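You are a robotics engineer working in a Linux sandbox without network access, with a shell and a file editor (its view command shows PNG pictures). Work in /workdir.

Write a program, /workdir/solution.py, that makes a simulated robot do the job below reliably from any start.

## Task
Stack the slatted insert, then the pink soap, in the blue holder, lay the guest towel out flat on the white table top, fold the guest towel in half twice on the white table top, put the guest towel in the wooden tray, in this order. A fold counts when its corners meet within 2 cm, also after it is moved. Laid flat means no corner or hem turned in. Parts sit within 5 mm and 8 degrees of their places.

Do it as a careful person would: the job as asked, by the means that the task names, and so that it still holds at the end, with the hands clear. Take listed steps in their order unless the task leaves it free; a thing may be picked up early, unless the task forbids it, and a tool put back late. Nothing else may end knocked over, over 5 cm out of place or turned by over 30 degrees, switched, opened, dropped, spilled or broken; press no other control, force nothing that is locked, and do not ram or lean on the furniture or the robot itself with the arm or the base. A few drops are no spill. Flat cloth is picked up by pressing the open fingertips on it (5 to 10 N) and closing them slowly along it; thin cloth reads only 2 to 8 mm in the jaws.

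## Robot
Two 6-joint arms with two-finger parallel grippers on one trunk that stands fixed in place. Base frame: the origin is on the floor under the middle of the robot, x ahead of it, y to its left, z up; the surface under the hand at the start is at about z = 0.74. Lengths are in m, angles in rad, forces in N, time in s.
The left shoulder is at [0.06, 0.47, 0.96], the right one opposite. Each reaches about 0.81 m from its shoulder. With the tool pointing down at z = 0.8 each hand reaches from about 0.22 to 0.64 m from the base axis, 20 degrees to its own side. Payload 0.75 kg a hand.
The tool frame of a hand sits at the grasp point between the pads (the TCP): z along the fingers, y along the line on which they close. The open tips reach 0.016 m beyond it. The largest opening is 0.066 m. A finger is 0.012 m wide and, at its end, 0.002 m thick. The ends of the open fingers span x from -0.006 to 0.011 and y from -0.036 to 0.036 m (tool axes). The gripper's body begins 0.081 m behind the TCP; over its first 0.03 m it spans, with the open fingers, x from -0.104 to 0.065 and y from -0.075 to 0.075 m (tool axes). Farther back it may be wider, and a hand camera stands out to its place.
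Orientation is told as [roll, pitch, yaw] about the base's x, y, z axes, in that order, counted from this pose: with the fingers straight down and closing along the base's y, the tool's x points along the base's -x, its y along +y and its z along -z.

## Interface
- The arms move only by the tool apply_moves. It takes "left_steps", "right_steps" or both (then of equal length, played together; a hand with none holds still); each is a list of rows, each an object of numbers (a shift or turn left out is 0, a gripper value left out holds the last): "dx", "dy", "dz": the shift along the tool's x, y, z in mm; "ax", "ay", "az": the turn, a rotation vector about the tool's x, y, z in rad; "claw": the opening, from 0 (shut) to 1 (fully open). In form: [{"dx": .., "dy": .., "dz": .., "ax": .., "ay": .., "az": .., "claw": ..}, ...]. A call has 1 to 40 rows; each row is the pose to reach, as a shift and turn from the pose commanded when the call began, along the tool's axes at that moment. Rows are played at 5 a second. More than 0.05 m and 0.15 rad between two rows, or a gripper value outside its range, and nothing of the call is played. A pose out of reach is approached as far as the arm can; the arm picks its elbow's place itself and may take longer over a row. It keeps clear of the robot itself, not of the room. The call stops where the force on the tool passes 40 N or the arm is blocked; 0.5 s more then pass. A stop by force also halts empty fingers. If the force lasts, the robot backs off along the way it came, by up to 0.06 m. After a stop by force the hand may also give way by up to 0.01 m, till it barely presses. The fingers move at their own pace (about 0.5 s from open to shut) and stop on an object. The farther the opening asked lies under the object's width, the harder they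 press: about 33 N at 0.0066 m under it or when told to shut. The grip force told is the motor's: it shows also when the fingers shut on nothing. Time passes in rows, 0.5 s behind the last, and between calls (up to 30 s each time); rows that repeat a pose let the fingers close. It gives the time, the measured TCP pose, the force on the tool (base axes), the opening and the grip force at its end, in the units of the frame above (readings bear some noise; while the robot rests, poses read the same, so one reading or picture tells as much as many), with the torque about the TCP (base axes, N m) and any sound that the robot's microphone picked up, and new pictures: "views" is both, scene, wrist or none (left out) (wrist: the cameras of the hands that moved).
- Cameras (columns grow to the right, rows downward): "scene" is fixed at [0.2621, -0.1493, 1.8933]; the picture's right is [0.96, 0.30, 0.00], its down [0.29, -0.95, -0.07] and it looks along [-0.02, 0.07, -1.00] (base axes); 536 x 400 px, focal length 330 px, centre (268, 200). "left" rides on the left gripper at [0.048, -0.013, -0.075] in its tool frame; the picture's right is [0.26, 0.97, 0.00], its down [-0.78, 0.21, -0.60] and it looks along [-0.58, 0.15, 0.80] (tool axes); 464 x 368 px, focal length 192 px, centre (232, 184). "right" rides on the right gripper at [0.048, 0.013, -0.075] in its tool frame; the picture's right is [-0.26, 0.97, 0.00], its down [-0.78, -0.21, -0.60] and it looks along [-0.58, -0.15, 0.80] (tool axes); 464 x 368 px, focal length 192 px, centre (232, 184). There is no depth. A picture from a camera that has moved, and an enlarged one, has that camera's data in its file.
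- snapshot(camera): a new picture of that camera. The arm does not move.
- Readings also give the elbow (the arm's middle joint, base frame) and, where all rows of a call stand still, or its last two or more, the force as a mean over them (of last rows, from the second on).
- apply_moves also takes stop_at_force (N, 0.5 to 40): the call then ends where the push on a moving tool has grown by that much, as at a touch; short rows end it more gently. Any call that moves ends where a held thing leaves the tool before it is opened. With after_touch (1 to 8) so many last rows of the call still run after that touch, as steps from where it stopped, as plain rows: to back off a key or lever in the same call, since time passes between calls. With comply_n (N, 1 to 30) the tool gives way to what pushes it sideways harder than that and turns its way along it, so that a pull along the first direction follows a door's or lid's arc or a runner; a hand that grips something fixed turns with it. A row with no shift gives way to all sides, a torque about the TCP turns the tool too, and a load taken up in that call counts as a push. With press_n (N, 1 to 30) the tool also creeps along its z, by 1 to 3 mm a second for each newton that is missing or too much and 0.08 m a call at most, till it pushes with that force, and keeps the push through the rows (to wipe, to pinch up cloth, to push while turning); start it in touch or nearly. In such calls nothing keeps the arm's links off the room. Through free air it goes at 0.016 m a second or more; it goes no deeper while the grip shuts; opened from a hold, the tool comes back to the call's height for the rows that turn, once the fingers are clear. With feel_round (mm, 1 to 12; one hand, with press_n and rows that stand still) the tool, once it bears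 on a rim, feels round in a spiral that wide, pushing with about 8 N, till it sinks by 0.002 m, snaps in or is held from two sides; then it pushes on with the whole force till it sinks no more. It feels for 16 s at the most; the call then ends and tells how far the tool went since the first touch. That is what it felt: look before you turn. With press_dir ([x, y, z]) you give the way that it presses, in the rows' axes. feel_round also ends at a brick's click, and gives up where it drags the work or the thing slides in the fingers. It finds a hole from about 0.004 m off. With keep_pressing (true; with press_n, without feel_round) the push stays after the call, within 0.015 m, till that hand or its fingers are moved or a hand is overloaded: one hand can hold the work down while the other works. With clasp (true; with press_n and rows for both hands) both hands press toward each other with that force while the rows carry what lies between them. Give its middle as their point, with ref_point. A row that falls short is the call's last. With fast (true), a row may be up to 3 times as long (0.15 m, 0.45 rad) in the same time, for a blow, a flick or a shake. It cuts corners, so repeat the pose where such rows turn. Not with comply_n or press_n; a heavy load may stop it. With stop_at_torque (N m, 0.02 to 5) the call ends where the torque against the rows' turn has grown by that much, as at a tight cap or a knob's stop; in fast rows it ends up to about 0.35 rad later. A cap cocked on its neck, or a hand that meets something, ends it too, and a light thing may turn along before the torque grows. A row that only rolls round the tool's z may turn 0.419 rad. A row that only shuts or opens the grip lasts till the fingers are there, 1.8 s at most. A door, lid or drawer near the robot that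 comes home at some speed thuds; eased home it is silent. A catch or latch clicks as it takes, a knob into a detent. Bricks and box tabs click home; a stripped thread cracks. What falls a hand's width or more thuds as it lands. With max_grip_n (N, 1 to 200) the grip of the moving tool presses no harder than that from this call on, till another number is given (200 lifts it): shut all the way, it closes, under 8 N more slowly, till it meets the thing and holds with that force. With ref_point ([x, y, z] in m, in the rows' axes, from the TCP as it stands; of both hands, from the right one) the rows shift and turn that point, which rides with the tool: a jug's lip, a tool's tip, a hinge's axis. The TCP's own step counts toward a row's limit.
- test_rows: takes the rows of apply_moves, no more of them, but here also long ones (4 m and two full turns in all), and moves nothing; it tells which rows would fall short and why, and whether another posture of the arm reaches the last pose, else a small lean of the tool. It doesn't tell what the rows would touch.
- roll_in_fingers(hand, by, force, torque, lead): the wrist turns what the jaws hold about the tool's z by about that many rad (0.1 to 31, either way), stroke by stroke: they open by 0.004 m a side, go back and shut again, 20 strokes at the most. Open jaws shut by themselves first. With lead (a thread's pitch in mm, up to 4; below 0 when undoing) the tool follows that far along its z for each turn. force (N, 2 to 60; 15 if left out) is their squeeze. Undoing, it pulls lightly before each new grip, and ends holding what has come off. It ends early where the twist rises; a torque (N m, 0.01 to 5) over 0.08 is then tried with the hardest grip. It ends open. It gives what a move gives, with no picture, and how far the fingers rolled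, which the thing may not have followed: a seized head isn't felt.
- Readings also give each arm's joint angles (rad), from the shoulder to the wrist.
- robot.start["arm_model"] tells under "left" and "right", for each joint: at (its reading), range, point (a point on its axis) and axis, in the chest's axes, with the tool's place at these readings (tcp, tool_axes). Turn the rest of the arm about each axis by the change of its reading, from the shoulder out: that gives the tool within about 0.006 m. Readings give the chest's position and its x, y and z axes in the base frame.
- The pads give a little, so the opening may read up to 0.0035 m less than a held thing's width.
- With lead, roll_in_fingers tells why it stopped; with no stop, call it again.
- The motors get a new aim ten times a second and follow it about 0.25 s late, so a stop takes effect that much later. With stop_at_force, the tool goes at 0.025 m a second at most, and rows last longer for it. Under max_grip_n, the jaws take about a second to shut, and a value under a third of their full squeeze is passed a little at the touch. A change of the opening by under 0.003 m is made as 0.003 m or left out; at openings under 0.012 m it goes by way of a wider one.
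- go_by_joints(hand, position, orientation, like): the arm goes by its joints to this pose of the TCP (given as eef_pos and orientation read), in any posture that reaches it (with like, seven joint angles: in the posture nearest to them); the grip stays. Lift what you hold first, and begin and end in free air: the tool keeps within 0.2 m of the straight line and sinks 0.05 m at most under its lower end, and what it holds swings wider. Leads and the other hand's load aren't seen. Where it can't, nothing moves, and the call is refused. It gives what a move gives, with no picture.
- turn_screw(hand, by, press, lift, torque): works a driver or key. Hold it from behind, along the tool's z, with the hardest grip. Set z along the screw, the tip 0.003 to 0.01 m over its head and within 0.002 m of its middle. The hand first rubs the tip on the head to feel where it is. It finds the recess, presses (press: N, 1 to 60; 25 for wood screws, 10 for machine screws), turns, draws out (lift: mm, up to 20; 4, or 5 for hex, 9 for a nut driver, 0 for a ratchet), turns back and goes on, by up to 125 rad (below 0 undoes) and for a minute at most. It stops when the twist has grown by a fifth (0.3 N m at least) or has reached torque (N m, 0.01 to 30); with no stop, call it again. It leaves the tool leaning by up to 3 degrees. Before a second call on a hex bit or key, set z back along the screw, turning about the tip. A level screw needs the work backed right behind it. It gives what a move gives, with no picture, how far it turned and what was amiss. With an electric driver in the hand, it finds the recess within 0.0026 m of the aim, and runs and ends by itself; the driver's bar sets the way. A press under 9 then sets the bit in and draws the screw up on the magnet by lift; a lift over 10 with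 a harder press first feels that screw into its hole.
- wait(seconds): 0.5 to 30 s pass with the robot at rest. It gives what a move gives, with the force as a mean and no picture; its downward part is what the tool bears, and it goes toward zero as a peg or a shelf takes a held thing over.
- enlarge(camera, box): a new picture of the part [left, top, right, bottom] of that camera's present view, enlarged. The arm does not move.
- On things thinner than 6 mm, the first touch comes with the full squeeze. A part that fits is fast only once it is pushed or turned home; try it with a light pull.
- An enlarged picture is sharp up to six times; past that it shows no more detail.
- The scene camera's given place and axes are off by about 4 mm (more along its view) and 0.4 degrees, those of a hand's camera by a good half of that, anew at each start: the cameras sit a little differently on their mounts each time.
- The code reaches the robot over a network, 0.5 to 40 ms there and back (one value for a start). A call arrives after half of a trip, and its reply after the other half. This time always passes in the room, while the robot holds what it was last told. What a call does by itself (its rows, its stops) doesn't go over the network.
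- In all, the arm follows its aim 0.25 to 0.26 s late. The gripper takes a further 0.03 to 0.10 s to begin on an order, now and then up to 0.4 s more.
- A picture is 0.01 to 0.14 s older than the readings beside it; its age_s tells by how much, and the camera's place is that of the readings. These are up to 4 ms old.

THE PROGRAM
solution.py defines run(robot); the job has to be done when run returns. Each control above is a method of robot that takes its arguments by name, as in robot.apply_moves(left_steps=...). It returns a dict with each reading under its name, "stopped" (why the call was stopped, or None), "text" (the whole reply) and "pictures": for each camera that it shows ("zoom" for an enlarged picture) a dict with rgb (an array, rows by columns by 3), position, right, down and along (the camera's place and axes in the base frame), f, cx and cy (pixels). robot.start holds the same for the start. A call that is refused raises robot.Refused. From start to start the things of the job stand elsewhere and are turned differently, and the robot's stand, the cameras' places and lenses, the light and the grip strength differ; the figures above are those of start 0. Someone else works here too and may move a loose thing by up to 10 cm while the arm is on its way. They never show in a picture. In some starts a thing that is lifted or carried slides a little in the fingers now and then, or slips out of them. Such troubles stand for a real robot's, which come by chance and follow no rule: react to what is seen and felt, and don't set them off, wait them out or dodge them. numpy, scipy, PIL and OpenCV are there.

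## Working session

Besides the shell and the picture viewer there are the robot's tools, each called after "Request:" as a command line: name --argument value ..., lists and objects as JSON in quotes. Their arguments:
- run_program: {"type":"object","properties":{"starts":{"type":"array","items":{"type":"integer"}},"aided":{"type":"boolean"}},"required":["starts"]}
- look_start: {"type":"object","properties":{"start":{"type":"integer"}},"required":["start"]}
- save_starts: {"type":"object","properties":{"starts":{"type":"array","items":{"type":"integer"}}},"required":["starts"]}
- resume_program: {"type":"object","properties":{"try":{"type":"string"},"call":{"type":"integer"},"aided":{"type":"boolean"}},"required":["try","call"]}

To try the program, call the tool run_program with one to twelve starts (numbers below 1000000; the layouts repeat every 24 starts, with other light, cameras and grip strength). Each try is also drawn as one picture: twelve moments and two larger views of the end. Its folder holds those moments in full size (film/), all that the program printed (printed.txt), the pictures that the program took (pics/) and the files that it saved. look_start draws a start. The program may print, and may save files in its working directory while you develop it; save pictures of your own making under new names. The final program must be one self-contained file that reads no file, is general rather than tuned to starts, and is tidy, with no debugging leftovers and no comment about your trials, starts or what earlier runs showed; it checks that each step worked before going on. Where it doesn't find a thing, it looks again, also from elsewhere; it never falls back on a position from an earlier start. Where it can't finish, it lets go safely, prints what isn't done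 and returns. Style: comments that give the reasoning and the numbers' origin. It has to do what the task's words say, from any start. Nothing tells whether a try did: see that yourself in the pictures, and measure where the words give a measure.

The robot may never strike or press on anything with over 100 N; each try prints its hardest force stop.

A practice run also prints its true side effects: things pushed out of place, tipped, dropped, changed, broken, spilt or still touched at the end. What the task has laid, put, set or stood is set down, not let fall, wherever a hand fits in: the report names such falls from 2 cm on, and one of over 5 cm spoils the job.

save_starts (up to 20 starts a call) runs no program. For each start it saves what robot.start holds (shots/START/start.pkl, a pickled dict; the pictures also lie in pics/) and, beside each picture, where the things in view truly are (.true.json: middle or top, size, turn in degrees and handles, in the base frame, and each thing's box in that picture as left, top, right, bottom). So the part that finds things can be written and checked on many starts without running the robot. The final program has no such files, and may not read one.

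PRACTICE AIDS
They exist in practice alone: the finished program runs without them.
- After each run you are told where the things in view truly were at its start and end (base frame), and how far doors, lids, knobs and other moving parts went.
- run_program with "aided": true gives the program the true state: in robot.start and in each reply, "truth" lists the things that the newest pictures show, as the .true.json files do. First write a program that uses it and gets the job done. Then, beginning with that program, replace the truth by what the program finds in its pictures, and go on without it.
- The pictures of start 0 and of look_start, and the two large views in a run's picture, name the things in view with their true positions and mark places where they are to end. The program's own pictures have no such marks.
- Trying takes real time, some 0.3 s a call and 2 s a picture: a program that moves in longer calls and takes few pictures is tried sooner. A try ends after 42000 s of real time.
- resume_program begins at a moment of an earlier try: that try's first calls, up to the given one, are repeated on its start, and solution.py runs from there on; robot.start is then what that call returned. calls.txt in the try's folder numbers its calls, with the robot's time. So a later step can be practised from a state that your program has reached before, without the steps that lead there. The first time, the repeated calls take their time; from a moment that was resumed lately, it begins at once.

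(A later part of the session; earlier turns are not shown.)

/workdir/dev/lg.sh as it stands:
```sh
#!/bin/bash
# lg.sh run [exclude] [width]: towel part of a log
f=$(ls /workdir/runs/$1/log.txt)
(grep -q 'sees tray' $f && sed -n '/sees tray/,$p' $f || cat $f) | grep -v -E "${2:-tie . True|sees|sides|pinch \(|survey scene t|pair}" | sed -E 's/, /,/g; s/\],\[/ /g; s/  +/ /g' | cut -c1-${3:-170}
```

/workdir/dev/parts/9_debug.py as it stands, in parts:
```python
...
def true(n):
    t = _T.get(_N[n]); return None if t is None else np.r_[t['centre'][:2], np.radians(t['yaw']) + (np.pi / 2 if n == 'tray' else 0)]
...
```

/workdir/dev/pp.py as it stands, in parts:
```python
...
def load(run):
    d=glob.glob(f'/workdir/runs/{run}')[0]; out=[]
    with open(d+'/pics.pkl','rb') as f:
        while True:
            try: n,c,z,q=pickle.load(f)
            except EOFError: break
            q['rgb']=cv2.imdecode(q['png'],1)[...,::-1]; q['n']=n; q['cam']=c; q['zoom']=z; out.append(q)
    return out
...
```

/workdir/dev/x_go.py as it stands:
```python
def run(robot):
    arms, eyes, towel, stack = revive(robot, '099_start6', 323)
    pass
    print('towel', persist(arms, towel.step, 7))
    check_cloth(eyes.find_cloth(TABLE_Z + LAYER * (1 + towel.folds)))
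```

```bash
cd /workdir; cat dev/parts/3_vision.py; cat dev/parts/9_debug.py
```

```text
# ------------------------------------------------------------------ pictures

# Sizes and corner radii as measured in enlarged pictures. A tint is (ln G/R, ln B/G) less that
# of the table's white, which makes it the same under every light and in every camera.
Shape = namedtuple('Shape', 'length width height radius profile tint')
Cloth = namedtuple('Cloth', 'view outline own z')  # the outline runs anticlockwise, a point every 2 mm
# A profile lists (height, how far the ends stand back there, how far the sides do).
SHAPES = {'holder': Shape(0.092, 0.066, 0.016, 0.015, [(0, 0.003, 0.003), (0.012, 0, 0), (0.016, 0.0015, 0.0015)], (0.20, 0.23)),
          'insert': Shape(0.074, 0.050, 0.017, 0.001, [(0, 0.010, 0.001), (0.011, 0, 0), (0.017, 0, 0)], (-0.19, -0.26)),
          'soap': Shape(0.070, 0.045, 0.026, 0.007, [(0, 0.004, 0.004), (0.005, 0, 0), (0.021, 0, 0), (0.026, 0.004, 0.004)], (-0.25, 0.06)),
          'tray': Shape(0.325, 0.190, 0.022, 0.014, [(0, 0.003, 0.003), (0.022, 0, 0)], (-0.21, -0.13))}
DARKEST = {'holder': -2.2, 'insert': -1.5, 'soap': -1.2, 'tray': -1.9, 'towel': -2.7}  # ln of brightness against white
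COVERS = {'holder': ('insert', 'soap', 'towel'), 'insert': ('soap', 'towel'), 'soap': ('towel',), 'tray': ('towel',)}
SEAT = {'insert': TABLE_Z + 0.006, 'soap': TABLE_Z + 0.023}  # the holder's floor, and the top of the insert on it
TOWEL_LENGTH, TOWEL_WIDTH = 0.397, 0.275
LAYER = 0.005  # each layer of the towel lies this much higher than the one under it


def shell(thing, spot, floor):
    """Points whose hull is the thing, standing at that spot and height."""
    s = SHAPES[thing]
    out = along(np.radians(np.add.outer([0, 90, 180, 270], [1, 30, 60, 89]).ravel())).T
    ring = np.sign(out) * (np.array([s.length, s.width]) / 2 - s.radius) + out * s.radius
    axes = np.array([along(spot[2]), across(spot[2])])
    return np.vstack([np.c_[spot[:2] + (ring - np.sign(out) * back) @ axes, np.full(len(ring), floor + z)]
                      for z, *back in s.profile])


def floor_under(thing, spot, spots):
    """The height at which a thing stands: that of its seat if it is over the holder."""
    return SEAT[thing] if thing in SEAT and 'holder' in spots and dist(spot, spots['holder']) < 0.04 else TABLE_Z


def solve(misfit, doubt, noise):
    """The numbers with the least misfit, given that they lie about zero with the covariance doubt;
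    and their covariance afterwards. Neighbouring edge points err alike, so all of them together weigh
    as much as 25 independent ones; those that are off by many times the noise count less and less."""
    root = np.linalg.cholesky(doubt)

    def weighted(x, width):
        r = misfit(root @ x) / noise
        return np.r_[np.sign(r) * width * np.sqrt(np.log1p((r / width) ** 2) * 25 / len(r)), x]

    x = np.zeros(len(doubt))
    for width in (20, 2):  # first with all points in play, then with those that agree
        result = least_squares(weighted, x, args=(width,), max_nfev=25, ftol=1e-4)
        x = result.x
    return root @ x, root @ np.linalg.inv(result.jac.T @ result.jac) @ root.T


class View:
    """One picture, with its camera's geometry and its pixels sorted by colour."""

    def __init__(self, picture, white=None):
        self.origin = np.array(picture['position'], float)
        self.axes = np.array([picture['right'], picture['down'], picture['along']], float)
        self.focal, self.centre = picture['f'], np.array([picture['cx'], picture['cy']]) - 0.5
        log = np.log(cv2.GaussianBlur(np.asarray(picture['rgb'], np.float32), (0, 0), 0.8) + 3)
        tone = np.dstack([log[..., 1] - log[..., 0], log[..., 2] - log[..., 1], log.mean(2)])
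        if white is None:  # the table is the brightest of what has hardly any colour
            plain = tone[np.hypot(tone[..., 0] + 0.04, tone[..., 1] + 0.08) < 0.2]
            white = np.median(plain[plain[:, 2] >= np.percentile(plain[:, 2], 80)], 0)
        self.white, self.tint, self.light = white, (tone - white)[..., :2], (tone - white)[..., 2]
        # The robot is a dark, bluish grey. An outline next to it or to the picture's border is not a thing's own.
        dark = (np.linalg.norm(self.tint, axis=2) < 0.16) & (self.light < np.where(self.tint[..., 1] > 0.05, -0.7, -1.0))
        dark = cv2.morphologyEx(dark.astype(np.uint8), cv2.MORPH_OPEN, np.ones((max(5, int(self.focal / 100)),) * 2, np.uint8))
        dark[[0, -1]] = dark[:, [0, -1]] = 1
        self.hidden = cv2.dilate(dark, np.ones((9, 9), np.uint8)) > 0

    def pixel(self, points):
        d = (np.asarray(points) - self.origin) @ self.axes.T
        return self.centre + self.focal * d[..., :2] / np.maximum(d[..., 2:], 1e-3)

    def ground(self, pixels, z):
        ray = (pixels - self.centre) / self.focal @ self.axes[:2] + self.axes[2]
        return self.origin[:2] + ray[..., :2] * (z - self.origin[2]) / np.minimum(ray[..., 2:], -0.02)

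    def grain(self, xy):
        """The size of a pixel on the table."""
        return max((np.r_[xy[:2], TABLE_Z + 0.015] - self.origin) @ self.axes[2], 0.03) / self.focal

    def carried(self, old, new):
        """The same picture, had the hand that bears the camera been at the new frame instead of the old."""
        view, turn = copy(self), new[1] @ old[1].T
        view.origin, view.axes = new[0] + turn @ (self.origin - old[0]), self.axes @ turn.T
        return view

    def sample(self, image, points, z=TABLE_Z):
        """An image's values at points of the table; NaN where they are out of view."""
        uv = self.pixel(np.concatenate([points, np.full_like(points[..., :1], z)], -1))
        return map_coordinates(image, [uv[..., 1], uv[..., 0]], output=float, order=1, cval=np.nan)

    def bare(self, points):
        """Which points show as bare table top."""
        return (self.sample(self.light, points) > -0.6) & (self.sample(np.linalg.norm(self.tint, axis=2), points) < 0.12)

    def mask(self, thing):
        if thing == 'towel':  # teal, tint (0.54, 0.06)
            mask = (self.tint[..., 0] > 0.2) & (self.tint[..., 1] < 0.5 * self.tint[..., 0] + 0.02)
        else:  # an edge pixel mixes the thing's tint with white: the same hue, in part
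            tint = np.array(SHAPES[thing].tint)
            share = self.tint @ tint / (tint @ tint)
            mask = (share > 0.42) & (abs(cross(unit(tint), self.tint)) < 0.03 + 0.07 * share)
        mask &= self.light > DARKEST[thing]
        mask = cv2.morphologyEx(mask.astype(np.uint8), cv2.MORPH_OPEN, np.ones((3, 3), np.uint8))
        slot = 0.006 if thing == 'insert' else 0.0  # bridges the slots between the slats
        size = 2 * int(slot * self.focal / (self.origin[2] - TABLE_Z)) + 3
        return cv2.morphologyEx(mask, cv2.MORPH_CLOSE, np.ones((size, size), np.uint8))

    def contours(self, thing):
        """Outlines of the patches in a thing's colour, largest first. The two woods are so alike
        that single pixels do not tell them apart; the median hue of a whole patch does."""
        mask, found = self.mask(thing), []
        patches = cv2.findContours(mask, cv2.RETR_EXTERNAL, cv2.CHAIN_APPROX_NONE)[0]
        for contour in sorted(patches, key=len, reverse=True)[:20]:
            inside = cv2.drawContours(np.zeros_like(mask), [contour], 0, 1, -1) & mask > 0
            tint = np.median(self.tint[inside], 0)
            if len(contour) > 15 and thing in ('towel', max(SHAPES, key=lambda name: unit(SHAPES[name].tint) @ tint)):
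                found.append(contour[:, 0].astype(float))
        return found

    def own(self, pixels, covers=()):
        """Which pixels of an outline do not border on the robot or on a thing in front."""
        hidden = self.hidden.copy()
        for thing in covers:
            hidden |= cv2.dilate(self.mask(thing), np.ones((9, 9), np.uint8)) > 0
        column, row = np.round(pixels).astype(int).T
        return ~hidden[row, column]

    def edge(self, thing, near):
        """Pixels on the outline of a rigid thing near that place, spaced at a hundredth of its girth."""
        shape = SHAPES[thing]
        pieces = [c for c in self.contours(thing)
                  if dist(self.ground(c.mean(0), TABLE_Z + 0.015), near) < shape.length / 2 + 0.025]
        if not pieces:
            return np.zeros((0, 2))
        ring = resampled(hull(np.vstack(pieces)), (shape.length + shape.width) / 50 / self.grain(near))
        slack = np.linalg.norm(ring[:, None] - np.vstack(pieces), axis=2).min(1)  # large where the hull spans a gap
        return ring[self.own(ring, COVERS[thing]) & (slack < 2 + 0.004 / self.grain(near))]

    def misfit(self, points, edge):
        """How far pixels of an edge lie outside the outline of some points, in metres."""
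        ring = hull(self.pixel(points))
        sides = np.roll(ring, -1, 0) - ring
        sides /= np.maximum(np.linalg.norm(sides, axis=1, keepdims=True), 1e-9)
        return (cross(edge[:, None] - ring, sides).max(1) + 0.5) * self.grain(points.mean(0))  # contours run inside

    def fit(self, thing, near, floor):
        """The spot of a thing near that spot, and the share of its girth that bears it out."""
        edge, best = self.edge(thing, near), (None, 0.0)
        for spot in (near, near + [0, 0, np.pi / 2]) if len(edge) > 15 else ():
            def misfit(change):
                return self.misfit(shell(thing, spot + change, floor), edge)

            change = solve(misfit, np.diag([0.05, 0.05, 0.5]) ** 2, 0.0005 + self.grain(near) / 2)[0]
            good = abs(misfit(change)) < 0.002 + self.grain(near)
            score = (good.sum() - 0.5 * (~good).sum()) / 100
            if score > best[1]:
                best = spot + change, score
        return best


class Eyes:
    """Finds things for the map, and ties the hands to it."""

    def __init__(self, arms):
        self.arms, self.robot, self.white, self.whole = arms, arms.robot, {}, {}
        arms.park()
        view = self.view()
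        xs, ys = np.arange(0.1, 0.85, 0.01), np.arange(-0.4, 0.9, 0.01)
        self.grid = np.dstack(np.meshgrid(xs, ys, indexing='ij'))
        # The table stands square to the robot. Floor and wall are darker than its top by 0.35 or more.
        light = view.sample(view.light, self.grid)
        self.near_edge = xs[np.argmax(np.mean(light[:, ys < 0.4] > -0.45, axis=1) > 0.3)]
        drop = np.median(np.nan_to_num(light[xs > 0.3, :-2] - light[xs > 0.3, 2:]), axis=0) * (ys[2:] > 0.3)
        self.left_edge = ys[np.argmax(drop)] if drop.max() > 0.15 else ys[-1]

    def view(self, camera='scene', centre=None, half=0.0):
        """A new picture; with a centre, an enlarged one of the table that far round it."""
        if centre is None:
            picture = self.robot.snapshot(camera=camera)['pictures'][camera]
        else:
            whole = self.whole[camera]
            middle, size = whole.pixel(np.r_[centre[:2], TABLE_Z + 0.015]), np.array(whole.light.shape[::-1])
            reach = max(half / whole.grain(centre), 30)  # six times is as sharp as it gets
            box = np.r_[np.clip(middle - reach, 0, size - 30), np.clip(middle + reach, 30, size)]
            picture = self.robot.enlarge(camera=camera, box=[int(b) for b in box])['pictures']['zoom']
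        view = View(picture, self.white.get(camera))
        self.white[camera] = view.white
        if camera in HANDS:
            view = view.carried(self.arms.reading(camera), self.arms.true_frame(camera, self.arms.bias[camera]))
        if centre is None:
            self.whole[camera] = view
        return view

    def outlooks(self):
        """Cameras to look with: the scene's with the arms out of the way in two manners, then the hands' from high up."""
        for place in ((0.06, 0.25), (0.27, 0.47)):
            self.arms.park(place=place)
            yield 'scene'
        for hand, y in ((LEFT, 0.42), (LEFT, 0.15), (RIGHT, -0.1), (RIGHT, -0.4)):
            self.arms.park()
            self.arms.move({hand: pose([0.36, y], 1.05, 0)})
            yield hand

    def survey(self, camera, things):
        """The spots of those things that a camera shows, each taken from an enlarged picture."""
        whole, places, best = self.view(camera), [], {}
        for thing in things:
            for contour in whole.contours(thing):
                spot, length, _ = bounding_box(whole.ground(contour, TABLE_Z + 0.015))
                on_table = self.near_edge < spot[0] < 0.9 and -0.7 < spot[1] < self.left_edge
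                if on_table and 0.4 < length / SHAPES[thing].length < 1.7 and all(dist(spot, p) > 0.02 for p in places):
                    places.append(spot)
                    close = self.view(camera, spot, SHAPES[thing].length / 2 + 0.05)
                    for name in things:  # from the bottom of the stack up, so that each one's floor is known
                        seen, score = close.fit(name, spot, floor_under(name, spot, {n: b[0] for n, b in best.items()}))
                        if score > best.get(name, (None, 0.4))[1]:
                            best[name] = seen, score
        check(camera, best)  #D
        return {name: spot for name, (spot, _) in best.items()}

    def find(self, needed, things=('holder', 'insert', 'soap')):
        spots = {}
        for camera in self.outlooks():
            spots = {**self.survey(camera, things), **spots}
            if all(name in spots for name in needed):
                return spots
        raise Setback('cannot find the ' + ' and the '.join(name for name in needed if name not in spots))

    def clutter(self):
        """Points that the last scene picture does not show as bare table."""
        return self.grid[~self.whole['scene'].bare(self.grid) | (self.grid[..., 1] > self.left_edge)]

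    def cloth(self, z, camera='scene'):
        """The towel as a camera shows it, taking its edge to lie at that height; None if it is not in view."""
        view = self.view(camera)
        for enlarged in (False, True):
            patches = [(c, view.ground(c, z)) for c in view.contours('towel')]
            patches = [(c, o) for c, o in patches if 0.1 < o[:, 0].mean() < 0.9 and abs(o[:, 1].mean()) < 0.7]
            if not patches:
                return None
            contour, outline = max(patches, key=lambda patch: area(patch[1]))
            if not enlarged:
                middle = bounding_box(outline)[0]
                view = self.view(camera, middle, abs(contour - view.pixel(np.r_[middle[:2], z])).max() * view.grain(middle) + 0.025)
        outline = resampled(outline if cv2.contourArea(outline.astype(np.float32), True) > 0 else outline[::-1], 0.002)
        return Cloth(view, outline, view.sample(view.hidden.astype(float), outline, z) == 0, z)

    def find_cloth(self, z):
        for camera in self.outlooks():
            cloth = self.cloth(z, camera)
            if cloth and cloth.own.mean() > 0.6 and area(cloth.outline) > 0.01:
                check_cloth(cloth)  #D
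                return cloth
        raise Setback('cannot find the towel')

    def tie(self, hand, view, misfit, noise):
        """Corrects an arm's bias till its camera sees an outline where the map has it (a Kalman step).
        Where no likely bias makes the two agree, it leaves the bias alone and gives False."""
        arms, bias = self.arms, self.arms.bias[hand]
        old = arms.true_frame(hand, bias)

        def rest(change):
            return misfit(view.carried(old, arms.true_frame(hand, bias + change)))

        change, doubt = solve(rest, arms.doubt[hand] + np.diag(BIAS_DRIFT ** 2), noise)
        agreed = np.median(abs(rest(change))) < 2 * noise and dist(arms.true_frame(hand, bias + change)[0], old[0]) < 0.025
        before = arms.where(hand); arms.bias[hand] = bias + change; after = arms.where(hand); arms.bias[hand] = bias  #D
        log('  tie', hand[0], agreed, mm(after - before), 'rest', mm(np.percentile(abs(rest(change)), [50, 90])), len(rest(change)))  #D
        if agreed:
            arms.bias[hand], arms.doubt[hand] = bias + change, doubt
        return agreed

    def tie_to_thing(self, hand, thing, spot, floor=TABLE_Z):
        view = self.view(hand)
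        seen, score = view.fit(thing, spot, floor)
        log('  sees', thing, seen is not None and mm(seen - spot), round(score, 2))  #D
        # Cameras and readings together err by up to 2.5 cm and 0.2 rad; more than that is the thing's own move.
        if score < 0.15 or dist(seen, spot) > 0.03 or abs(wrap(seen[2] - spot[2], np.pi)) > 0.3:
            raise Setback(f'the {thing} is not where it was')
        points, edge = shell(thing, spot, floor), view.edge(thing, seen)
        self.tie(hand, view, lambda v: v.misfit(points, edge), 0.0005 + view.grain(spot) / 2)

    def hover(self, hand, p, thing, spot, floor=TABLE_Z, height=0.065):
        """Comes in over a pose, higher than the crumpled towel, and ties the open hand to the thing under it."""
        aim, over = self.arms.aim[hand], at_height(shifted(p, *-p[4:] * 0.05), floor + height)
        self.arms.move({hand: [at_height(aim, max(aim[2], 0.86)), at_height(over, max(over[2], 0.86)), over]}, gap=OPEN)
        self.tie_to_thing(hand, thing, spot, floor)

    def tie_to_cloth(self, hand, cloth, xy, radius=0.09):
        """Goes by the towel's edge within a radius of the place that is to be touched."""
        view, outline = self.view(hand), cloth.outline
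        tree, sides = cKDTree(outline), np.roll(outline, -2, 0) - np.roll(outline, 2, 0)
        sides /= np.maximum(np.linalg.norm(sides, axis=1, keepdims=True), 1e-9)
        edge = np.vstack(view.contours('towel') + [np.zeros((0, 2))])[::3]
        seen = view.ground(edge, cloth.z)
        edge = edge[view.own(edge) & (np.linalg.norm(seen - xy[:2], axis=1) < radius) & cloth.own[tree.query(seen)[1]]]

        def misfit(v):
            points = v.ground(edge, cloth.z)
            nearest = tree.query(points)[1]
            return cross(points - outline[nearest], sides[nearest])

        agreed = len(edge) > 20 and self.tie(hand, view, misfit, 0.0015)
        if not agreed and not view.sample(view.mask('towel'), xy[None, :2], cloth.z) > 0:
            raise Setback('the towel is not where it was')
import pickle as _pk
np.set_printoptions(precision=3, suppress=True, linewidth=200)
_T, _S = {}, {'t': 0, 'n': 0}
_N = {'holder': 'soap holder', 'insert': 'slatted insert', 'soap': 'guest soap', 'tray': 'wooden tray'}
def mm(v): return (np.asarray(v) * 1000).round().astype(int).tolist()
def log(*a):
    with open('log.txt', 'a') as f: print('%d/%.0f' % (_S['n'], _S['t']), *[round(float(x), 3) if isinstance(x, float) else x for x in a], file=f)
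class spy:
    def __init__(s, r): s.r = r; s.start = r.start; s.Refused = r.Refused
    def __getattr__(s, k):
        def f(**a):
            z = getattr(s.r, k)(**a); _S['n'] += 1; _S['t'] = z.get('time_s', _S['t']); _T.update({t['name']: t for t in z.get('truth') or []})
            for c, p in (z.get('pictures') or {}).items():
                q = {k: v for k, v in p.items() if k != 'rgb'}; q['png'] = cv2.imencode('.jpg', np.asarray(p['rgb'])[..., ::-1], [1, 95])[1]; q['truth'] = z.get('truth')
                with open('pics.pkl', 'ab') as o: _pk.dump((_S['n'], a.get('camera', c), c == 'zoom', q), o)
            a_ = _S.get('arms')
            if a_ and k == 'snapshot':
                with open('state.pkl', 'ab') as o: _pk.dump((_S['n'], {k: v for k, v in vars(a_).items() if k not in ('robot', 'reply')}, [{k: v for k, v in vars(x).items() if k not in ('robot', 'arms', 'eyes', 'towel', 'whole', 'grid')} for x in _S.get('objs', [])]), o)
            return z
        return f
def true(n):
    t = _T.get(_N[n]); return None if t is None else np.r_[t['centre'][:2], np.radians(t['yaw']) + (np.pi / 2 if n == 'tray' else 0)]
def check(camera, best):
    log('survey', camera, *['%s %s %.2f%s' % (n[0], mm(s), sc, '' if true(n) is None else ' e%s' % mm(np.r_[s[:2] - true(n)[:2], wrap(s[2] - true(n)[2], np.pi)])) for n, (s, sc) in best.items()])
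def report():
    if true('holder') is not None:
        print('t%.0f' % _S['t'], *['%s %s z%.3f' % (n, mm(mismatch(true(n), true('holder'))), _T[_N[n]]['centre'][2]) for n in ('insert', 'soap') if true(n) is not None])
def check_cloth(c):
    t = _T.get('guest towel')
    if c: log('cloth', area(c.outline) / TOWEL_LENGTH / TOWEL_WIDTH, mm(bounding_box(c.outline)[0]), mm(bounding_box(c.outline)[1:]), *([] if t is None else ['TRUE', t.get('lies_open'), mm(t['own_corners'])]))
def revive(robot, run=None, call=None):
    robot = spy(robot); arms = Arms(robot); p = Arms.park; Arms.park = lambda *a, **k: None
    eyes = Eyes(arms); Arms.park = p; towel = Towel.__new__(Towel); towel.arms, towel.eyes = arms, eyes; stack = Stack(arms, eyes, towel)
    if run:
        with open(f'/workdir/runs/{run}/state.pkl', 'rb') as f:
            while True:
                n, a, objs = _pk.load(f)
                if n == call: break
        vars(arms).update(a)
        for x, o in zip((eyes, towel, stack), objs): vars(x).update(o)
        _S['n'] += call
    _S.update(arms=arms, objs=[eyes, towel, stack]); return arms, eyes, towel, stack
def corners(): return np.array(_T['guest towel']['own_corners']) if 'guest towel' in _T else np.zeros(1)
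def variant(V):
    import os
    f = '/workdir/dev/counter'; n = int(open(f).read()) if os.path.exists(f) else 0
    open(f, 'w').write(str(n + 1)); return V[n % len(V)]
def rel(tag=''):
    c = corners()
    if c.ndim < 2 or tag == 0: return
    if tag == 1:
        c = np.c_[c, _S.get('z', c[:, 2])][np.argsort(c[:, 1])]; r, l = (p[np.argsort(p[:, 3])][:, :3] for p in (c[:2], c[2:])); log('  FOLD1 right', mm(r[1] - r[0]), 'left', mm(l[1] - l[0])); return
    c = c[np.argsort(c[:, 2])]
    log('  REL', tag, mm(c[0]), mm(c[1:] - c[0]), 'max', mm(max(dist(a, b) for a, b in combinations(c, 2))))
def peek(eyes, h, tag):
    eyes.view(h); eyes.view('scene', eyes.arms.aim[h], .2); log('  peek', tag, mm(eyes.arms.where(h)), mm(eyes.arms.where(h) - eyes.arms.aim[h]), mm(corners()))
def which(robot, points):
    h = next((t for t in robot.start.get('truth') or [] if t['name'] == 'white table top'), None); t = robot.start['time_s']
    def when(p): return next(float(re.findall(r'[\d.]+', l)[1]) for l in open(f'/workdir/runs/{p[0]}/calls.txt') if re.findall(r'\d+', l)[:1] == [str(p[1])])
    import re
    return min(points, key=lambda p: abs(when(p) - t))
def widths(c):
    s, l, w = bounding_box(c.outline); d = (c.outline - s[:2]) @ np.array([along(s[2] % np.pi), across(s[2] % np.pi)]).T
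    log('  widths', mm([np.ptp(d[abs(d[:, 0] - k * (l / 2 - .022)) < .006, 1]) for k in (-1, -.8, -.4, 0, .4, .8, 1)]), mm(l))
```

```bash
cd /workdir; for s in 2 4 14 18 9 10; do echo "== $s"; grep -E "^[0-9/]+ (zone|carry|slide|push|SETBACK no|SETBACK the (hold|soap|move))" runs/155_start$s/log.txt | cut -c1-230; grep survey runs/155_start$s/log.txt | grep " h \[" | tail -3 | cut -c1-200; done
```

```text
== 2
7/6 zone 0.0 0.255 0.52
11/6 slide holder right [ 0.505 -0.068  0.746  0.734  0.148  0.134] [0.4   0.04  0.746 0.734 0.148 0.134]
26/29 slide holder left [ 0.482  0.026  0.746 -0.811  0.138 -0.145] [ 0.44   0.08   0.746 -0.811  0.138 -0.145]
40/48 carry holder [ 0.441  0.075 -0.525] [ 0.58   0.3   -0.088]
61/79 carry insert [0.427 0.378 1.076] [ 0.577  0.303 -0.092]
94/115 slide soap left [ 0.685  0.19   0.766 -0.421  0.432 -0.194] [ 0.52   0.18   0.766 -0.421  0.183 -0.082]
108/138 carry soap [0.519 0.183 1.554] [ 0.578  0.303 -0.088]
422/587 push [ 0.577  0.303 -0.087] [ 0.505 -0.068 -0.388] 3.793 [ 0.581  0.356  0.748 -1.658 -0.035 -0.398] [ 0.507  0.025  0.748 -1.758 -0.074 -0.393] 0.054
434/619 push [ 0.522 -0.014 -0.428] [ 0.505 -0.068 -0.388] 5.16 [ 0.462  0.014  0.748 -0.428  0.364 -0.166] [ 0.477  0.005  0.748 -0.428  0.364 -0.166] 0.04
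442/638 SETBACK no push would bring the holder nearer to where it stood
447/640 SETBACK no push would bring the holder nearer to where it stood
434/619 survey scene h [522, -14, -428] 0.54 e[-8, 2, 8] i [526, -13, -428] 0.54 e[-8, 2, 9] s [525, -8, -396] 0.95 e[-8, 2, 5]
442/638 survey scene h [531, -18, -432] 0.54 e[-8, 2, 4] i [535, -17, -435] 0.54 e[-8, 2, 1] s [534, -12, -402] 0.95 e[-8, 2, 0]
447/640 survey scene h [531, -18, -434] 0.53 e[-8, 2, 3] i [535, -17, -436] 0.54 e[-8, 2, 0] s [534, -12, -402] 0.95 e[-8, 2, 0]
== 4
7/6 zone 0.0 0.255 0.57
11/6 carry holder [0.515 0.141 1.884] [ 0.58   0.4   -1.858]
33/39 slide insert left [ 0.702  0.28   0.757 -0.288  0.375 -0.111] [ 0.56   0.26   0.757 -0.288  0.192 -0.057]
51/64 carry insert [0.578 0.245 2.611] [0.576 0.398 1.287]
65/85 SETBACK the move stopped: stopped in row 6 (left hand): the held thing left the tool; the commanded pose is now the measured one
74/93 carry insert [0.559 0.286 2.353] [0.576 0.398 1.287]
101/126 carry insert [0.577 0.393 1.264] [0.576 0.397 1.288]
131/159 slide soap left [ 0.546  0.005  0.766 -0.763  0.295 -0.282] [ 0.46   0.1    0.766 -0.763  0.145 -0.138]
145/180 carry soap [0.458 0.099 0.867] [0.575 0.397 1.286]
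396/544 push [0.575 0.398 1.289] [ 0.515  0.141 -1.258] 1.016 [ 0.593  0.461  0.748 -1.853 -0.111 -0.384] [ 0.501  0.208  0.748 -1.353  0.086 -0.391] 0.04
406/572 push [ 0.578  0.184 -0.833] [ 0.515  0.141 -1.258] 12.733 [ 0.533  0.233  0.748 -0.833  0.269 -0.296] [ 0.558  0.223  0.748 -1.033  0.205 -0.343] 0.04
417/593 SETBACK no push would bring the holder nearer to where it stood
419/593 SETBACK no push would bring the holder nearer to where it stood
406/572 survey scene h [578, 184, -833] 0.53 e[-5, 0, 5] i [576, 186, -815] 0.55 e[-6, -1, 5] s [576, 188, -831] 0.97 e[-5, 0, 7]
417/593 survey scene h [592, 173, -1024] 0.52 e[-6, 0, 5] i [591, 175, -1002] 0.55 e[-6, 0, 10] s [592, 177, -1023] 0.96 e[-5, 0, 6]
419/593 survey scene h [592, 173, -1024] 0.53 e[-6, 0, 6] i [591, 175, -1002] 0.55 e[-6, 0, 10] s [592, 177, -1026] 0.96 e[-5, 0, 4]
== 14
8/6 zone 0.121 0.255 0.62
12/6 carry holder [0.571 0.233 0.581] [ 0.58   0.5   -0.019]
35/40 carry insert [0.515 0.415 0.872] [ 0.58   0.498 -0.025]
55/68 carry insert [0.527 0.333 1.084] [ 0.58   0.498 -0.025]
86/104 slide soap left [ 0.556  0.012  0.766 -0.746  0.309 -0.286] [ 0.46   0.1    0.766 -0.746  0.147 -0.136]
101/126 carry soap [ 0.459  0.097 -0.646] [ 0.58   0.499 -0.026]
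339/480 push [ 0.58   0.498 -0.024] [0.571 0.233 0.581] 0.467 [ 0.581  0.551  0.748 -1.595 -0.01  -0.4  ] [ 0.545  0.281  0.748 -0.995  0.218 -0.335] 0.054
350/510 push [0.621 0.336 1.247] [0.571 0.233 0.581] 19.911 [ 0.57   0.353  0.748 -0.324  0.379 -0.127] [ 0.643  0.306  0.748 -0.924  0.241 -0.319] 0.054
358/532 push [0.693 0.284 0.598] [0.571 0.233 0.581] 27.377 [ 0.663  0.328  0.748 -0.973  0.225 -0.331] [ 0.674  0.292  0.748 -1.073  0.191 -0.351] 0.054
366/554 SETBACK no push would bring the holder nearer to where it stood
350/510 survey scene h [621, 336, 1247] 0.92 e[-1, 0, 8] i [620, 335, 1219] 0.57 e[-1, -1, -3] s [619, 334, 1247] 0.99 e[-2, 0, -9]
358/532 survey scene h [693, 284, 598] 0.68 e[-2, 0, 5] i [692, 284, 568] 0.57 e[-2, 0, 9] s [692, 285, 593] 1.01 e[-1, 0, -1]
366/554 survey scene h [710, 257, 507] 0.72 e[-2, 1, 0] i [709, 257, 476] 0.58 e[-1, 0, 5] s [708, 258, 498] 1.01 e[-2, 0, 10]
== 18
8/6 zone 0.01 0.282 0.62
12/6 carry soap [ 0.582  0.297 -0.033] [ 0.56   0.26  -0.033]
33/35 slide holder left [ 0.685  0.421  0.746 -0.078  0.199 -0.016] [ 0.6    0.56   0.746 -0.078  0.199 -0.016]
48/61 carry insert [0.542 0.47  1.293] [ 0.611  0.542 -0.524]
81/99 carry soap [ 0.559  0.262 -0.026] [ 0.613  0.541 -0.525]
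99/126 slide soap left [ 0.594  0.193  0.766 -0.479  0.178 -0.092] [ 0.54   0.2    0.766 -0.479  0.178 -0.092]
112/144 carry soap [ 0.54   0.199 -0.016] [ 0.613  0.541 -0.525]
455/664 push [ 0.611  0.541 -0.529] [ 0.685  0.421 -0.499] 2.819 [ 0.554  0.575  0.748 -0.529  0.345 -0.202] [ 0.659  0.481  0.748 -0.629  0.323 -0.235] 0.04
464/688 SETBACK no push would bring the holder nearer to where it stood
469/691 SETBACK no push would bring the holder nearer to where it stood
471/691 SETBACK no push would bring the holder nearer to where it stood
464/688 survey scene h [723, 467, -585] 0.80 e[8, 6, -9] i [725, 465, -577] 0.59 e[7, 4, -1] s [724, 466, -585] 1.00 e[7, 5, -9]
469/691 survey scene h [723, 467, -585] 0.80 e[8, 6, -9] i [725, 465, -576] 0.59 e[7, 4, 0] s [724, 466, -584] 1.00 e[7, 5, -8]
471/691 survey scene h [723, 467, -585] 0.80 e[8, 6, -9] i [725, 465, -577] 0.59 e[7, 4, -1] s [724, 466, -584] 1.01 e[7, 5, -8]
== 9
8/6 zone 0.031 0.255 0.7
12/6 slide holder left [ 0.678  0.219  0.746 -0.386  0.353 -0.143] [ 0.56   0.24   0.746 -0.386  0.185 -0.075]
27/31 carry holder [0.566 0.24  1.206] [ 0.58   0.46  -0.074]
47/63 carry insert [0.599 0.346 0.942] [ 0.576  0.454 -0.082]
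82/100 carry soap [ 0.388  0.217 -0.532] [ 0.576  0.455 -0.08 ]
437/596 SETBACK the move stopped: stopped in row 2 (right hand): the held thing left the tool; the commanded pose is now the measured one
629/904 SETBACK the move stopped: stopped in row 3 (left hand): the held thing left the tool; the commanded pose is now the measured one
648/926 SETBACK the move stopped: stopped in row 3 (left hand): the held thing left the tool; the commanded pose is now the measured one
665/945 SETBACK the move stopped: stopped in row 3 (left hand): the held thing left the tool; the commanded pose is now the measured one
682/966 SETBACK the move stopped: stopped in row 3 (left hand): the held thing left the tool; the commanded pose is now the measured one
698/985 SETBACK the move stopped: stopped in row 3 (left hand): the held thing left the tool; the commanded pose is now the measured one
715/1006 SETBACK the move stopped: stopped in row 3 (left hand): the held thing left the tool; the commanded pose is now the measured one
731/1025 SETBACK the move stopped: stopped in row 3 (left hand): the held thing left the tool; the commanded pose is now the measured one
747/1045 SETBACK the move stopped: stopped in row 3 (left hand): the held thing left the tool; the commanded pose is now the measured one
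779/1085 SETBACK the move stopped: stopped in row 3 (left hand): the held thing left the tool; the commanded pose is now the measured one
801/1114 push [ 0.576  0.455 -0.08 ] [0.678 0.219 1.126] 0.378 [ 0.58   0.507  0.748 -1.651 -0.032 -0.399] [ 0.637  0.235  0.748 -0.451  0.36  -0.174] 0.054
810/1144 push [0.672 0.236 0.586] [0.678 0.219 1.126] 3.587 [ 0.643  0.28   0.748 -0.985  0.221 -0.333] [ 0.647  0.258  0.748 -0.785  0.283 -0.283] 0.054
818/1163 push [0.677 0.229 0.704] [0.678 0.219 1.126] 3.141 [ 0.643  0.269  0.748 -0.867  0.259 -0.305] [ 0.647  0.258  0.748 -0.767  0.288 -0.278] 0.054
810/1144 survey scene h [672, 236, 586] 0.72 e[-1, -14, -7] i [670, 237, 586] 0.56 e[-1, -15, 10] s [673, 241, 574] 0.97 e[-1, -14, -2]
818/1163 survey scene h [677, 229, 704] 0.72 e[-1, -14, 6] i [675, 231, 698] 0.55 e[-1, -14, 0] s [677, 234, 686] 0.97 e[-1, -15, -12]
829/1185 survey scene h [679, 227, 734] 0.72 e[-1, -15, 1] i [677, 229, 732] 0.55 e[0, -15, -1] s [678, 233, 715] 0.96 e[-1, -14, -18]
== 10
7/6 zone 0.122 0.255 0.61
11/6 carry holder [0.491 0.276 1.482] [0.56  0.5   1.482]
36/40 slide insert left [ 0.633  0.177  0.757 -0.473  0.239 -0.122] [ 0.54   0.2    0.757 -0.473  0.178 -0.091]
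51/61 carry insert [ 0.551  0.199 -0.082] [0.55  0.502 1.482]
83/102 slide soap right [ 0.437 -0.014  0.766  0.881  0.127  0.154] [0.4   0.04  0.766 0.881 0.127 0.154]
96/120 carry soap [0.403 0.038 1.9  ] [0.551 0.502 1.482]
201/289 SETBACK the move stopped: stopped in row 3 (right hand): the held thing left the tool; the commanded pose is now the measured one
351/472 push [0.551 0.503 1.469] [0.491 0.276 1.482] 0.377 [ 0.557  0.569  0.748 -1.673 -0.041 -0.398] [ 0.51   0.339  0.748 -1.673 -0.041 -0.398] 0.04
362/498 carry soap [0.515 0.289 1.376] [0.515 0.285 1.346]
360/498 survey scene h [515, 284, 1356] 0.64 e[2, -9, -5] i [516, 286, 1361] 0.53 e[2, -10, 0] s [515, 289, 1376] 0.93 e[1, -10, -3]
362/498 survey scene h [515, 284, 1346] 0.58 e[2, -9, -15] i [516, 286, 1361] 0.59 e[2, -10, 0] s [515, 289, 1376] 0.93 e[1, -10, -3]
388/527 survey scene h [515, 284, 1349] 0.57 e[2, -9, -13] i [515, 286, 1372] 0.55 e[1, -10, 11] s [514, 285, 1346] 0.93 e[1, -9, 2]
```

```bash
cd /workdir; head -30 runs/155_start7/log.txt | cut -c1-200
```

```text
7/6 survey scene t [470, -492, -57] 0.99
7/6 zone 0.0 0.255 0.89
11/6 survey scene h [515, 116, 1158] 0.90 e[5, -10, -11] i [620, 151, -20] 1.00 e[5, -11, -3] s [473, -2, -1030] 0.95 e[4, -10, 0]
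11/6 carry holder [0.515 0.116 1.158] [0.56  0.32  1.458]
13/14   sees holder [-4, 8, -18] 0.72
13/14   tie l True [5, -5, 3, 13, -28, -45] rest [0, 1] 73
19/21   gap 0.005 z 8 [-0.4, -0.1, 5.7]
25/30   down [0, 1, 1, -7, 2, 1] 0.005 [-2.0, 0.0, 5.5]
33/38 survey scene h [558, 319, 1450] 0.91 e[5, -11, 1] i [620, 151, -20] 1.00 e[5, -11, -3] s [473, -2, -1030] 0.95 e[4, -10, 0]
33/38 slide insert left [ 0.62   0.151  0.757 -0.517  0.233 -0.133] [ 0.54   0.2    0.757 -0.517  0.174 -0.099]
35/44   sees insert [3, 3, -1] 0.96
35/44   tie l True [-2, -4, -2, 3, 3, 13] rest [0, 1] 97
38/48   bear 2.0 [760] [5.2]
47/58 survey scene h [558, 319, 1450] 0.91 e[5, -11, 1] i [549, 191, -52] 1.00 e[5, -11, 0] s [473, -2, -1030] 0.95 e[4, -10, 0]
47/58 carry insert [ 0.549  0.191 -0.052] [0.558 0.319 1.45 ]
49/66   sees holder [2, 2, -4] 0.76
49/66   tie l True [-1, -3, 1, -1, -5, 8] rest [0, 0] 78
51/70   sees insert [0, -2, 0] 1.01
51/70   tie l True [0, 2, 0, 0, 0, 2] rest [0, 0] 101
55/76   gap 0.049 z 8 [-4.9, 2.7, 2.2]
58/81   bare 0.0
64/85   held [1, 0, -4] 0.76
69/90   down [0, 0, 3, 8, 1, -2] 0.049 [0.4, -0.4, 0.9]
70/95   WEDGED 0.052
77/105 survey scene h [554, 320, 1453] 0.91 e[5, -11, 4] s [473, -2, -1031] 0.95 e[4, -10, -1]
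84/110 survey scene h [554, 320, 1453] 0.91 e[5, -11, 4] s [473, -2, -1031] 0.95 e[4, -10, -1]
90/118 survey left
95/125 survey left s [473, -4, -1035] 0.98 e[4, -12, -5]
101/132 survey right h [543, 319, 1504] 0.53 e[-6, -12, 55] s [470, 2, -1011] 0.93 e[1, -6, 18]
106/139 survey right s [458, -1, 2112] 0.49 e[-11, -9, 0]
```

```bash
cd /workdir; for s in 2 4 14 18 9 10 5 21 1; do echo "s$s $(grep '^t[0-9]' runs/155_start$s/printed.txt | tr '\n' '|')"; done; cat dev/x13.py | head -30; cat dev/go.sh dev/lz.sh dev/build.py; python3 - <<'E'
import json,glob
t=json.load(open(glob.glob('/workdir/shots/10/pics/*scene.true.json')[0]))
for x in (t if isinstance(t,list) else t.get('things',t)): print(str(x)[:260])
E
```

```text
s2 t587 insert [4, 0] z0.754 soap [1, 0] z0.776|t642 insert [4, 0] z0.754 soap [7, 35] z0.776|
s4 t544 insert [1, 17] z0.754 soap [2, 17] z0.776|t593 insert [2, 17] z0.754 soap [4, 0] z0.776|
s14 t480 insert [1, 17] z0.754 soap [1, 0] z0.776|t554 insert [2, 35] z0.754 soap [3, 17] z0.776|
s18 t664 insert [2, 0] z0.754 soap [2, 17] z0.776|t691 insert [3, 0] z0.754 soap [2, 0] z0.776|
s9 t1114 insert [2, 0] z0.754 soap [1, 17] z0.776|t1185 insert [4, 0] z0.754 soap [5, 0] z0.776|
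s10 t472 insert [1, 0] z0.754 soap [1, 0] z0.776|t498 insert [3, 0] z0.754 soap [6, 17] z0.776|
s5 t486 insert [2, 0] z0.754 soap [2, 0] z0.776|t517 insert [2, 0] z0.754 soap [1, 0] z0.776|
s21 t491 insert [1, 0] z0.754 soap [1, 0] z0.776|t540 insert [3, 0] z0.754 soap [3, 0] z0.776|
s1 t743 insert [2, 0] z0.754 soap [1, 17] z0.776|t743 insert [2, 0] z0.754 soap [1, 17] z0.776|
PTS = [('155_start1', 193), ('155_start4', 273), ('155_start14', 233), ('155_start9', 288)]
def fold1(self, cloth, poses):
    arms = self.arms; toe, toe2, press, short = V = variant(VS); log('V', V)
    self.pinch(cloth, poses)
    path = [(0.225, 0.82), (0.17, 1.03), (0.29, 1.03), (0.29, 1.03), (0.28, 1.0), (0.25, 0.985), (0.14, 0.98), (0.09, 0.93), (0.05, 0.86), (0.04, 0.83)]
    self.abreast([(self.near + x, z) for x, z in path], toe)
    self.abreast([(self.near + x, z) for x, z in [(0.07, 0.81), (0.10, 0.80)]], toe2)
    lower = {h: self.corner_ahead(h) for h in HANDS}; _S['z'] = corners()[..., -1]
    log('  lower', mm(list(lower.values())), mm(corners()))
    middle = (lower[LEFT][1] + lower[RIGHT][1]) / 2
    arms.move({h: [pose([lower[h][0] - short - b, middle + HALF_SPAN * SIDE[h]], z, -toe2 * SIDE[h]) for b, z in ((.02, 0.775), (0, 0.756))] for h in HANDS}, step=0.01)
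    if press: arms.bear(HANDS, press)
    for h in HANDS:
        view, aim = self.eyes.view(h), arms.aim[h]
        seen = view.ground(np.vstack(view.contours('towel')), TABLE_Z + LAYER) - aim[:2]
        seen = seen[(seen[:, 1] * SIDE[h] > -0.02) & (np.linalg.norm(seen, axis=1) < 0.2)]
        log('  w', h, mm([seen[:, 0].min(), seen[:, 0].max(), np.ptp(seen[:, 0])]))
    rel(1)
    arms.jaws(HANDS, 0.05)
    arms.move({h: shifted(arms.aim[h], dz=0.04) for h in HANDS}, step=0.01)
Towel.fold_lengthwise = fold1
def run(robot):
    arms, eyes, towel, stack = revive(robot, *which(robot, PTS))
    towel.step(); c = eyes.find_cloth(.747); rel(1); widths(c)
VS = [(1.9, 1.9, 0, .024)]
#!/bin/bash
# go.sh run call [tries] : build a program that goes on with the towel from a snapshot call
cat > /workdir/dev/x_go.py <<F
def run(robot):
    arms, eyes, towel, stack = revive(robot, '$1', $2)
    ${4:-pass}
    print('towel', persist(arms, towel.step, ${3:-8}))
    check_cloth(eyes.find_cloth(TABLE_Z + LAYER * (1 + towel.folds)))
F
cd /workdir; python3 dev/build.py dev/x_go.py
#!/bin/bash
# lz.sh n cols scale [exclude] [skip]: logs + scene zooms of the last n runs
cd /workdir; for d in $(ls runs | tail -$1); do echo -n "$d "; dev/lg.sh $d "${4:-cloth|tie . True|sides|survey|bear|pinch \(|lower|extent| V }" | cut -d' ' -f2- | tr '\n' ';'; echo; done
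python3 - $1 $2 $3 ${5:-1} <<'F'
import sys,os; sys.path.insert(0,'/workdir/dev'); from pp import *
ims=[]
for r in sorted(os.listdir('runs'))[-int(sys.argv[1]):]:
    ims+=[cv2.resize(bgr(q,r[:3]+' '),(400,400)) for q in load(r) if q['cam']=='scene' and q['zoom']][int(sys.argv[4]):]
tile(ims,int(sys.argv[2]),float(sys.argv[3]))
F
import sys,glob,re
final=len(sys.argv)>1 and sys.argv[1]=='final'
src='\n\n'.join(open(f).read() for f in sorted(glob.glob('/workdir/dev/parts/[1-8]_*.py')))
if final: src=''.join(l for l in src.splitlines(True) if not l.rstrip().endswith('#D'))
else:
    src+='\n\n'+open('/workdir/dev/parts/9_debug.py').read()
    for f in sys.argv[1:]: src+='\n\n'+open(f).read()
open('/workdir/solution.py','w').write(src); compile(src,'s','exec'); print(len(src.splitlines()),'lines')
{'name': 'soap holder', 'centre': [0.489, 0.285, 0.748], 'size': [0.092, 0.066, 0.016], 'yaw': -95.0, 'tilt': 0, 'foot_top_z': [0.74, 0.756], 'box': [306, 134, 327, 160]}
{'name': 'slatted insert', 'centre': [0.632, 0.187, 0.748], 'size': [0.074, 0.05, 0.017], 'yaw': -7.0, 'tilt': 0, 'foot_top_z': [0.74, 0.757], 'box': [347, 166, 370, 184]}
{'name': 'guest soap', 'centre': [0.435, -0.005, 0.753], 'size': [0.07, 0.045, 0.026], 'yaw': 109.0, 'tilt': 0, 'foot_top_z': [0.74, 0.766], 'box': [290, 214, 309, 238]}
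{'name': 'guest towel', 'centre': [0.308, 0.351, 0.761], 'corners': [[0.412, 0.41, 0.743], [0.313, 0.482, 0.758], [0.254, 0.227, 0.757], [0.316, 0.203, 0.743]], 'top_z': 0.813, 'own_corners': [[0.324, 0.444, 0.743], [0.26, 0.33, 0.743], [0.316, 0.203, 0.743], 
{'name': 'white table top', 'top': [0.52, -0.02, 0.74], 'size': [1.28, 0.7], 'yaw': -90.0}
{'name': 'towel tray', 'top': [0.397, -0.25, 0.746], 'size': [0.178, 0.313], 'yaw': -64.0}
{'name': 'wooden tray', 'centre': [0.397, -0.25, 0.751], 'size': [0.19, 0.325, 0.022], 'yaw': -64.0, 'tilt': 0, 'foot_top_z': [0.74, 0.762], 'box': [223, 255, 347, 360]}
```

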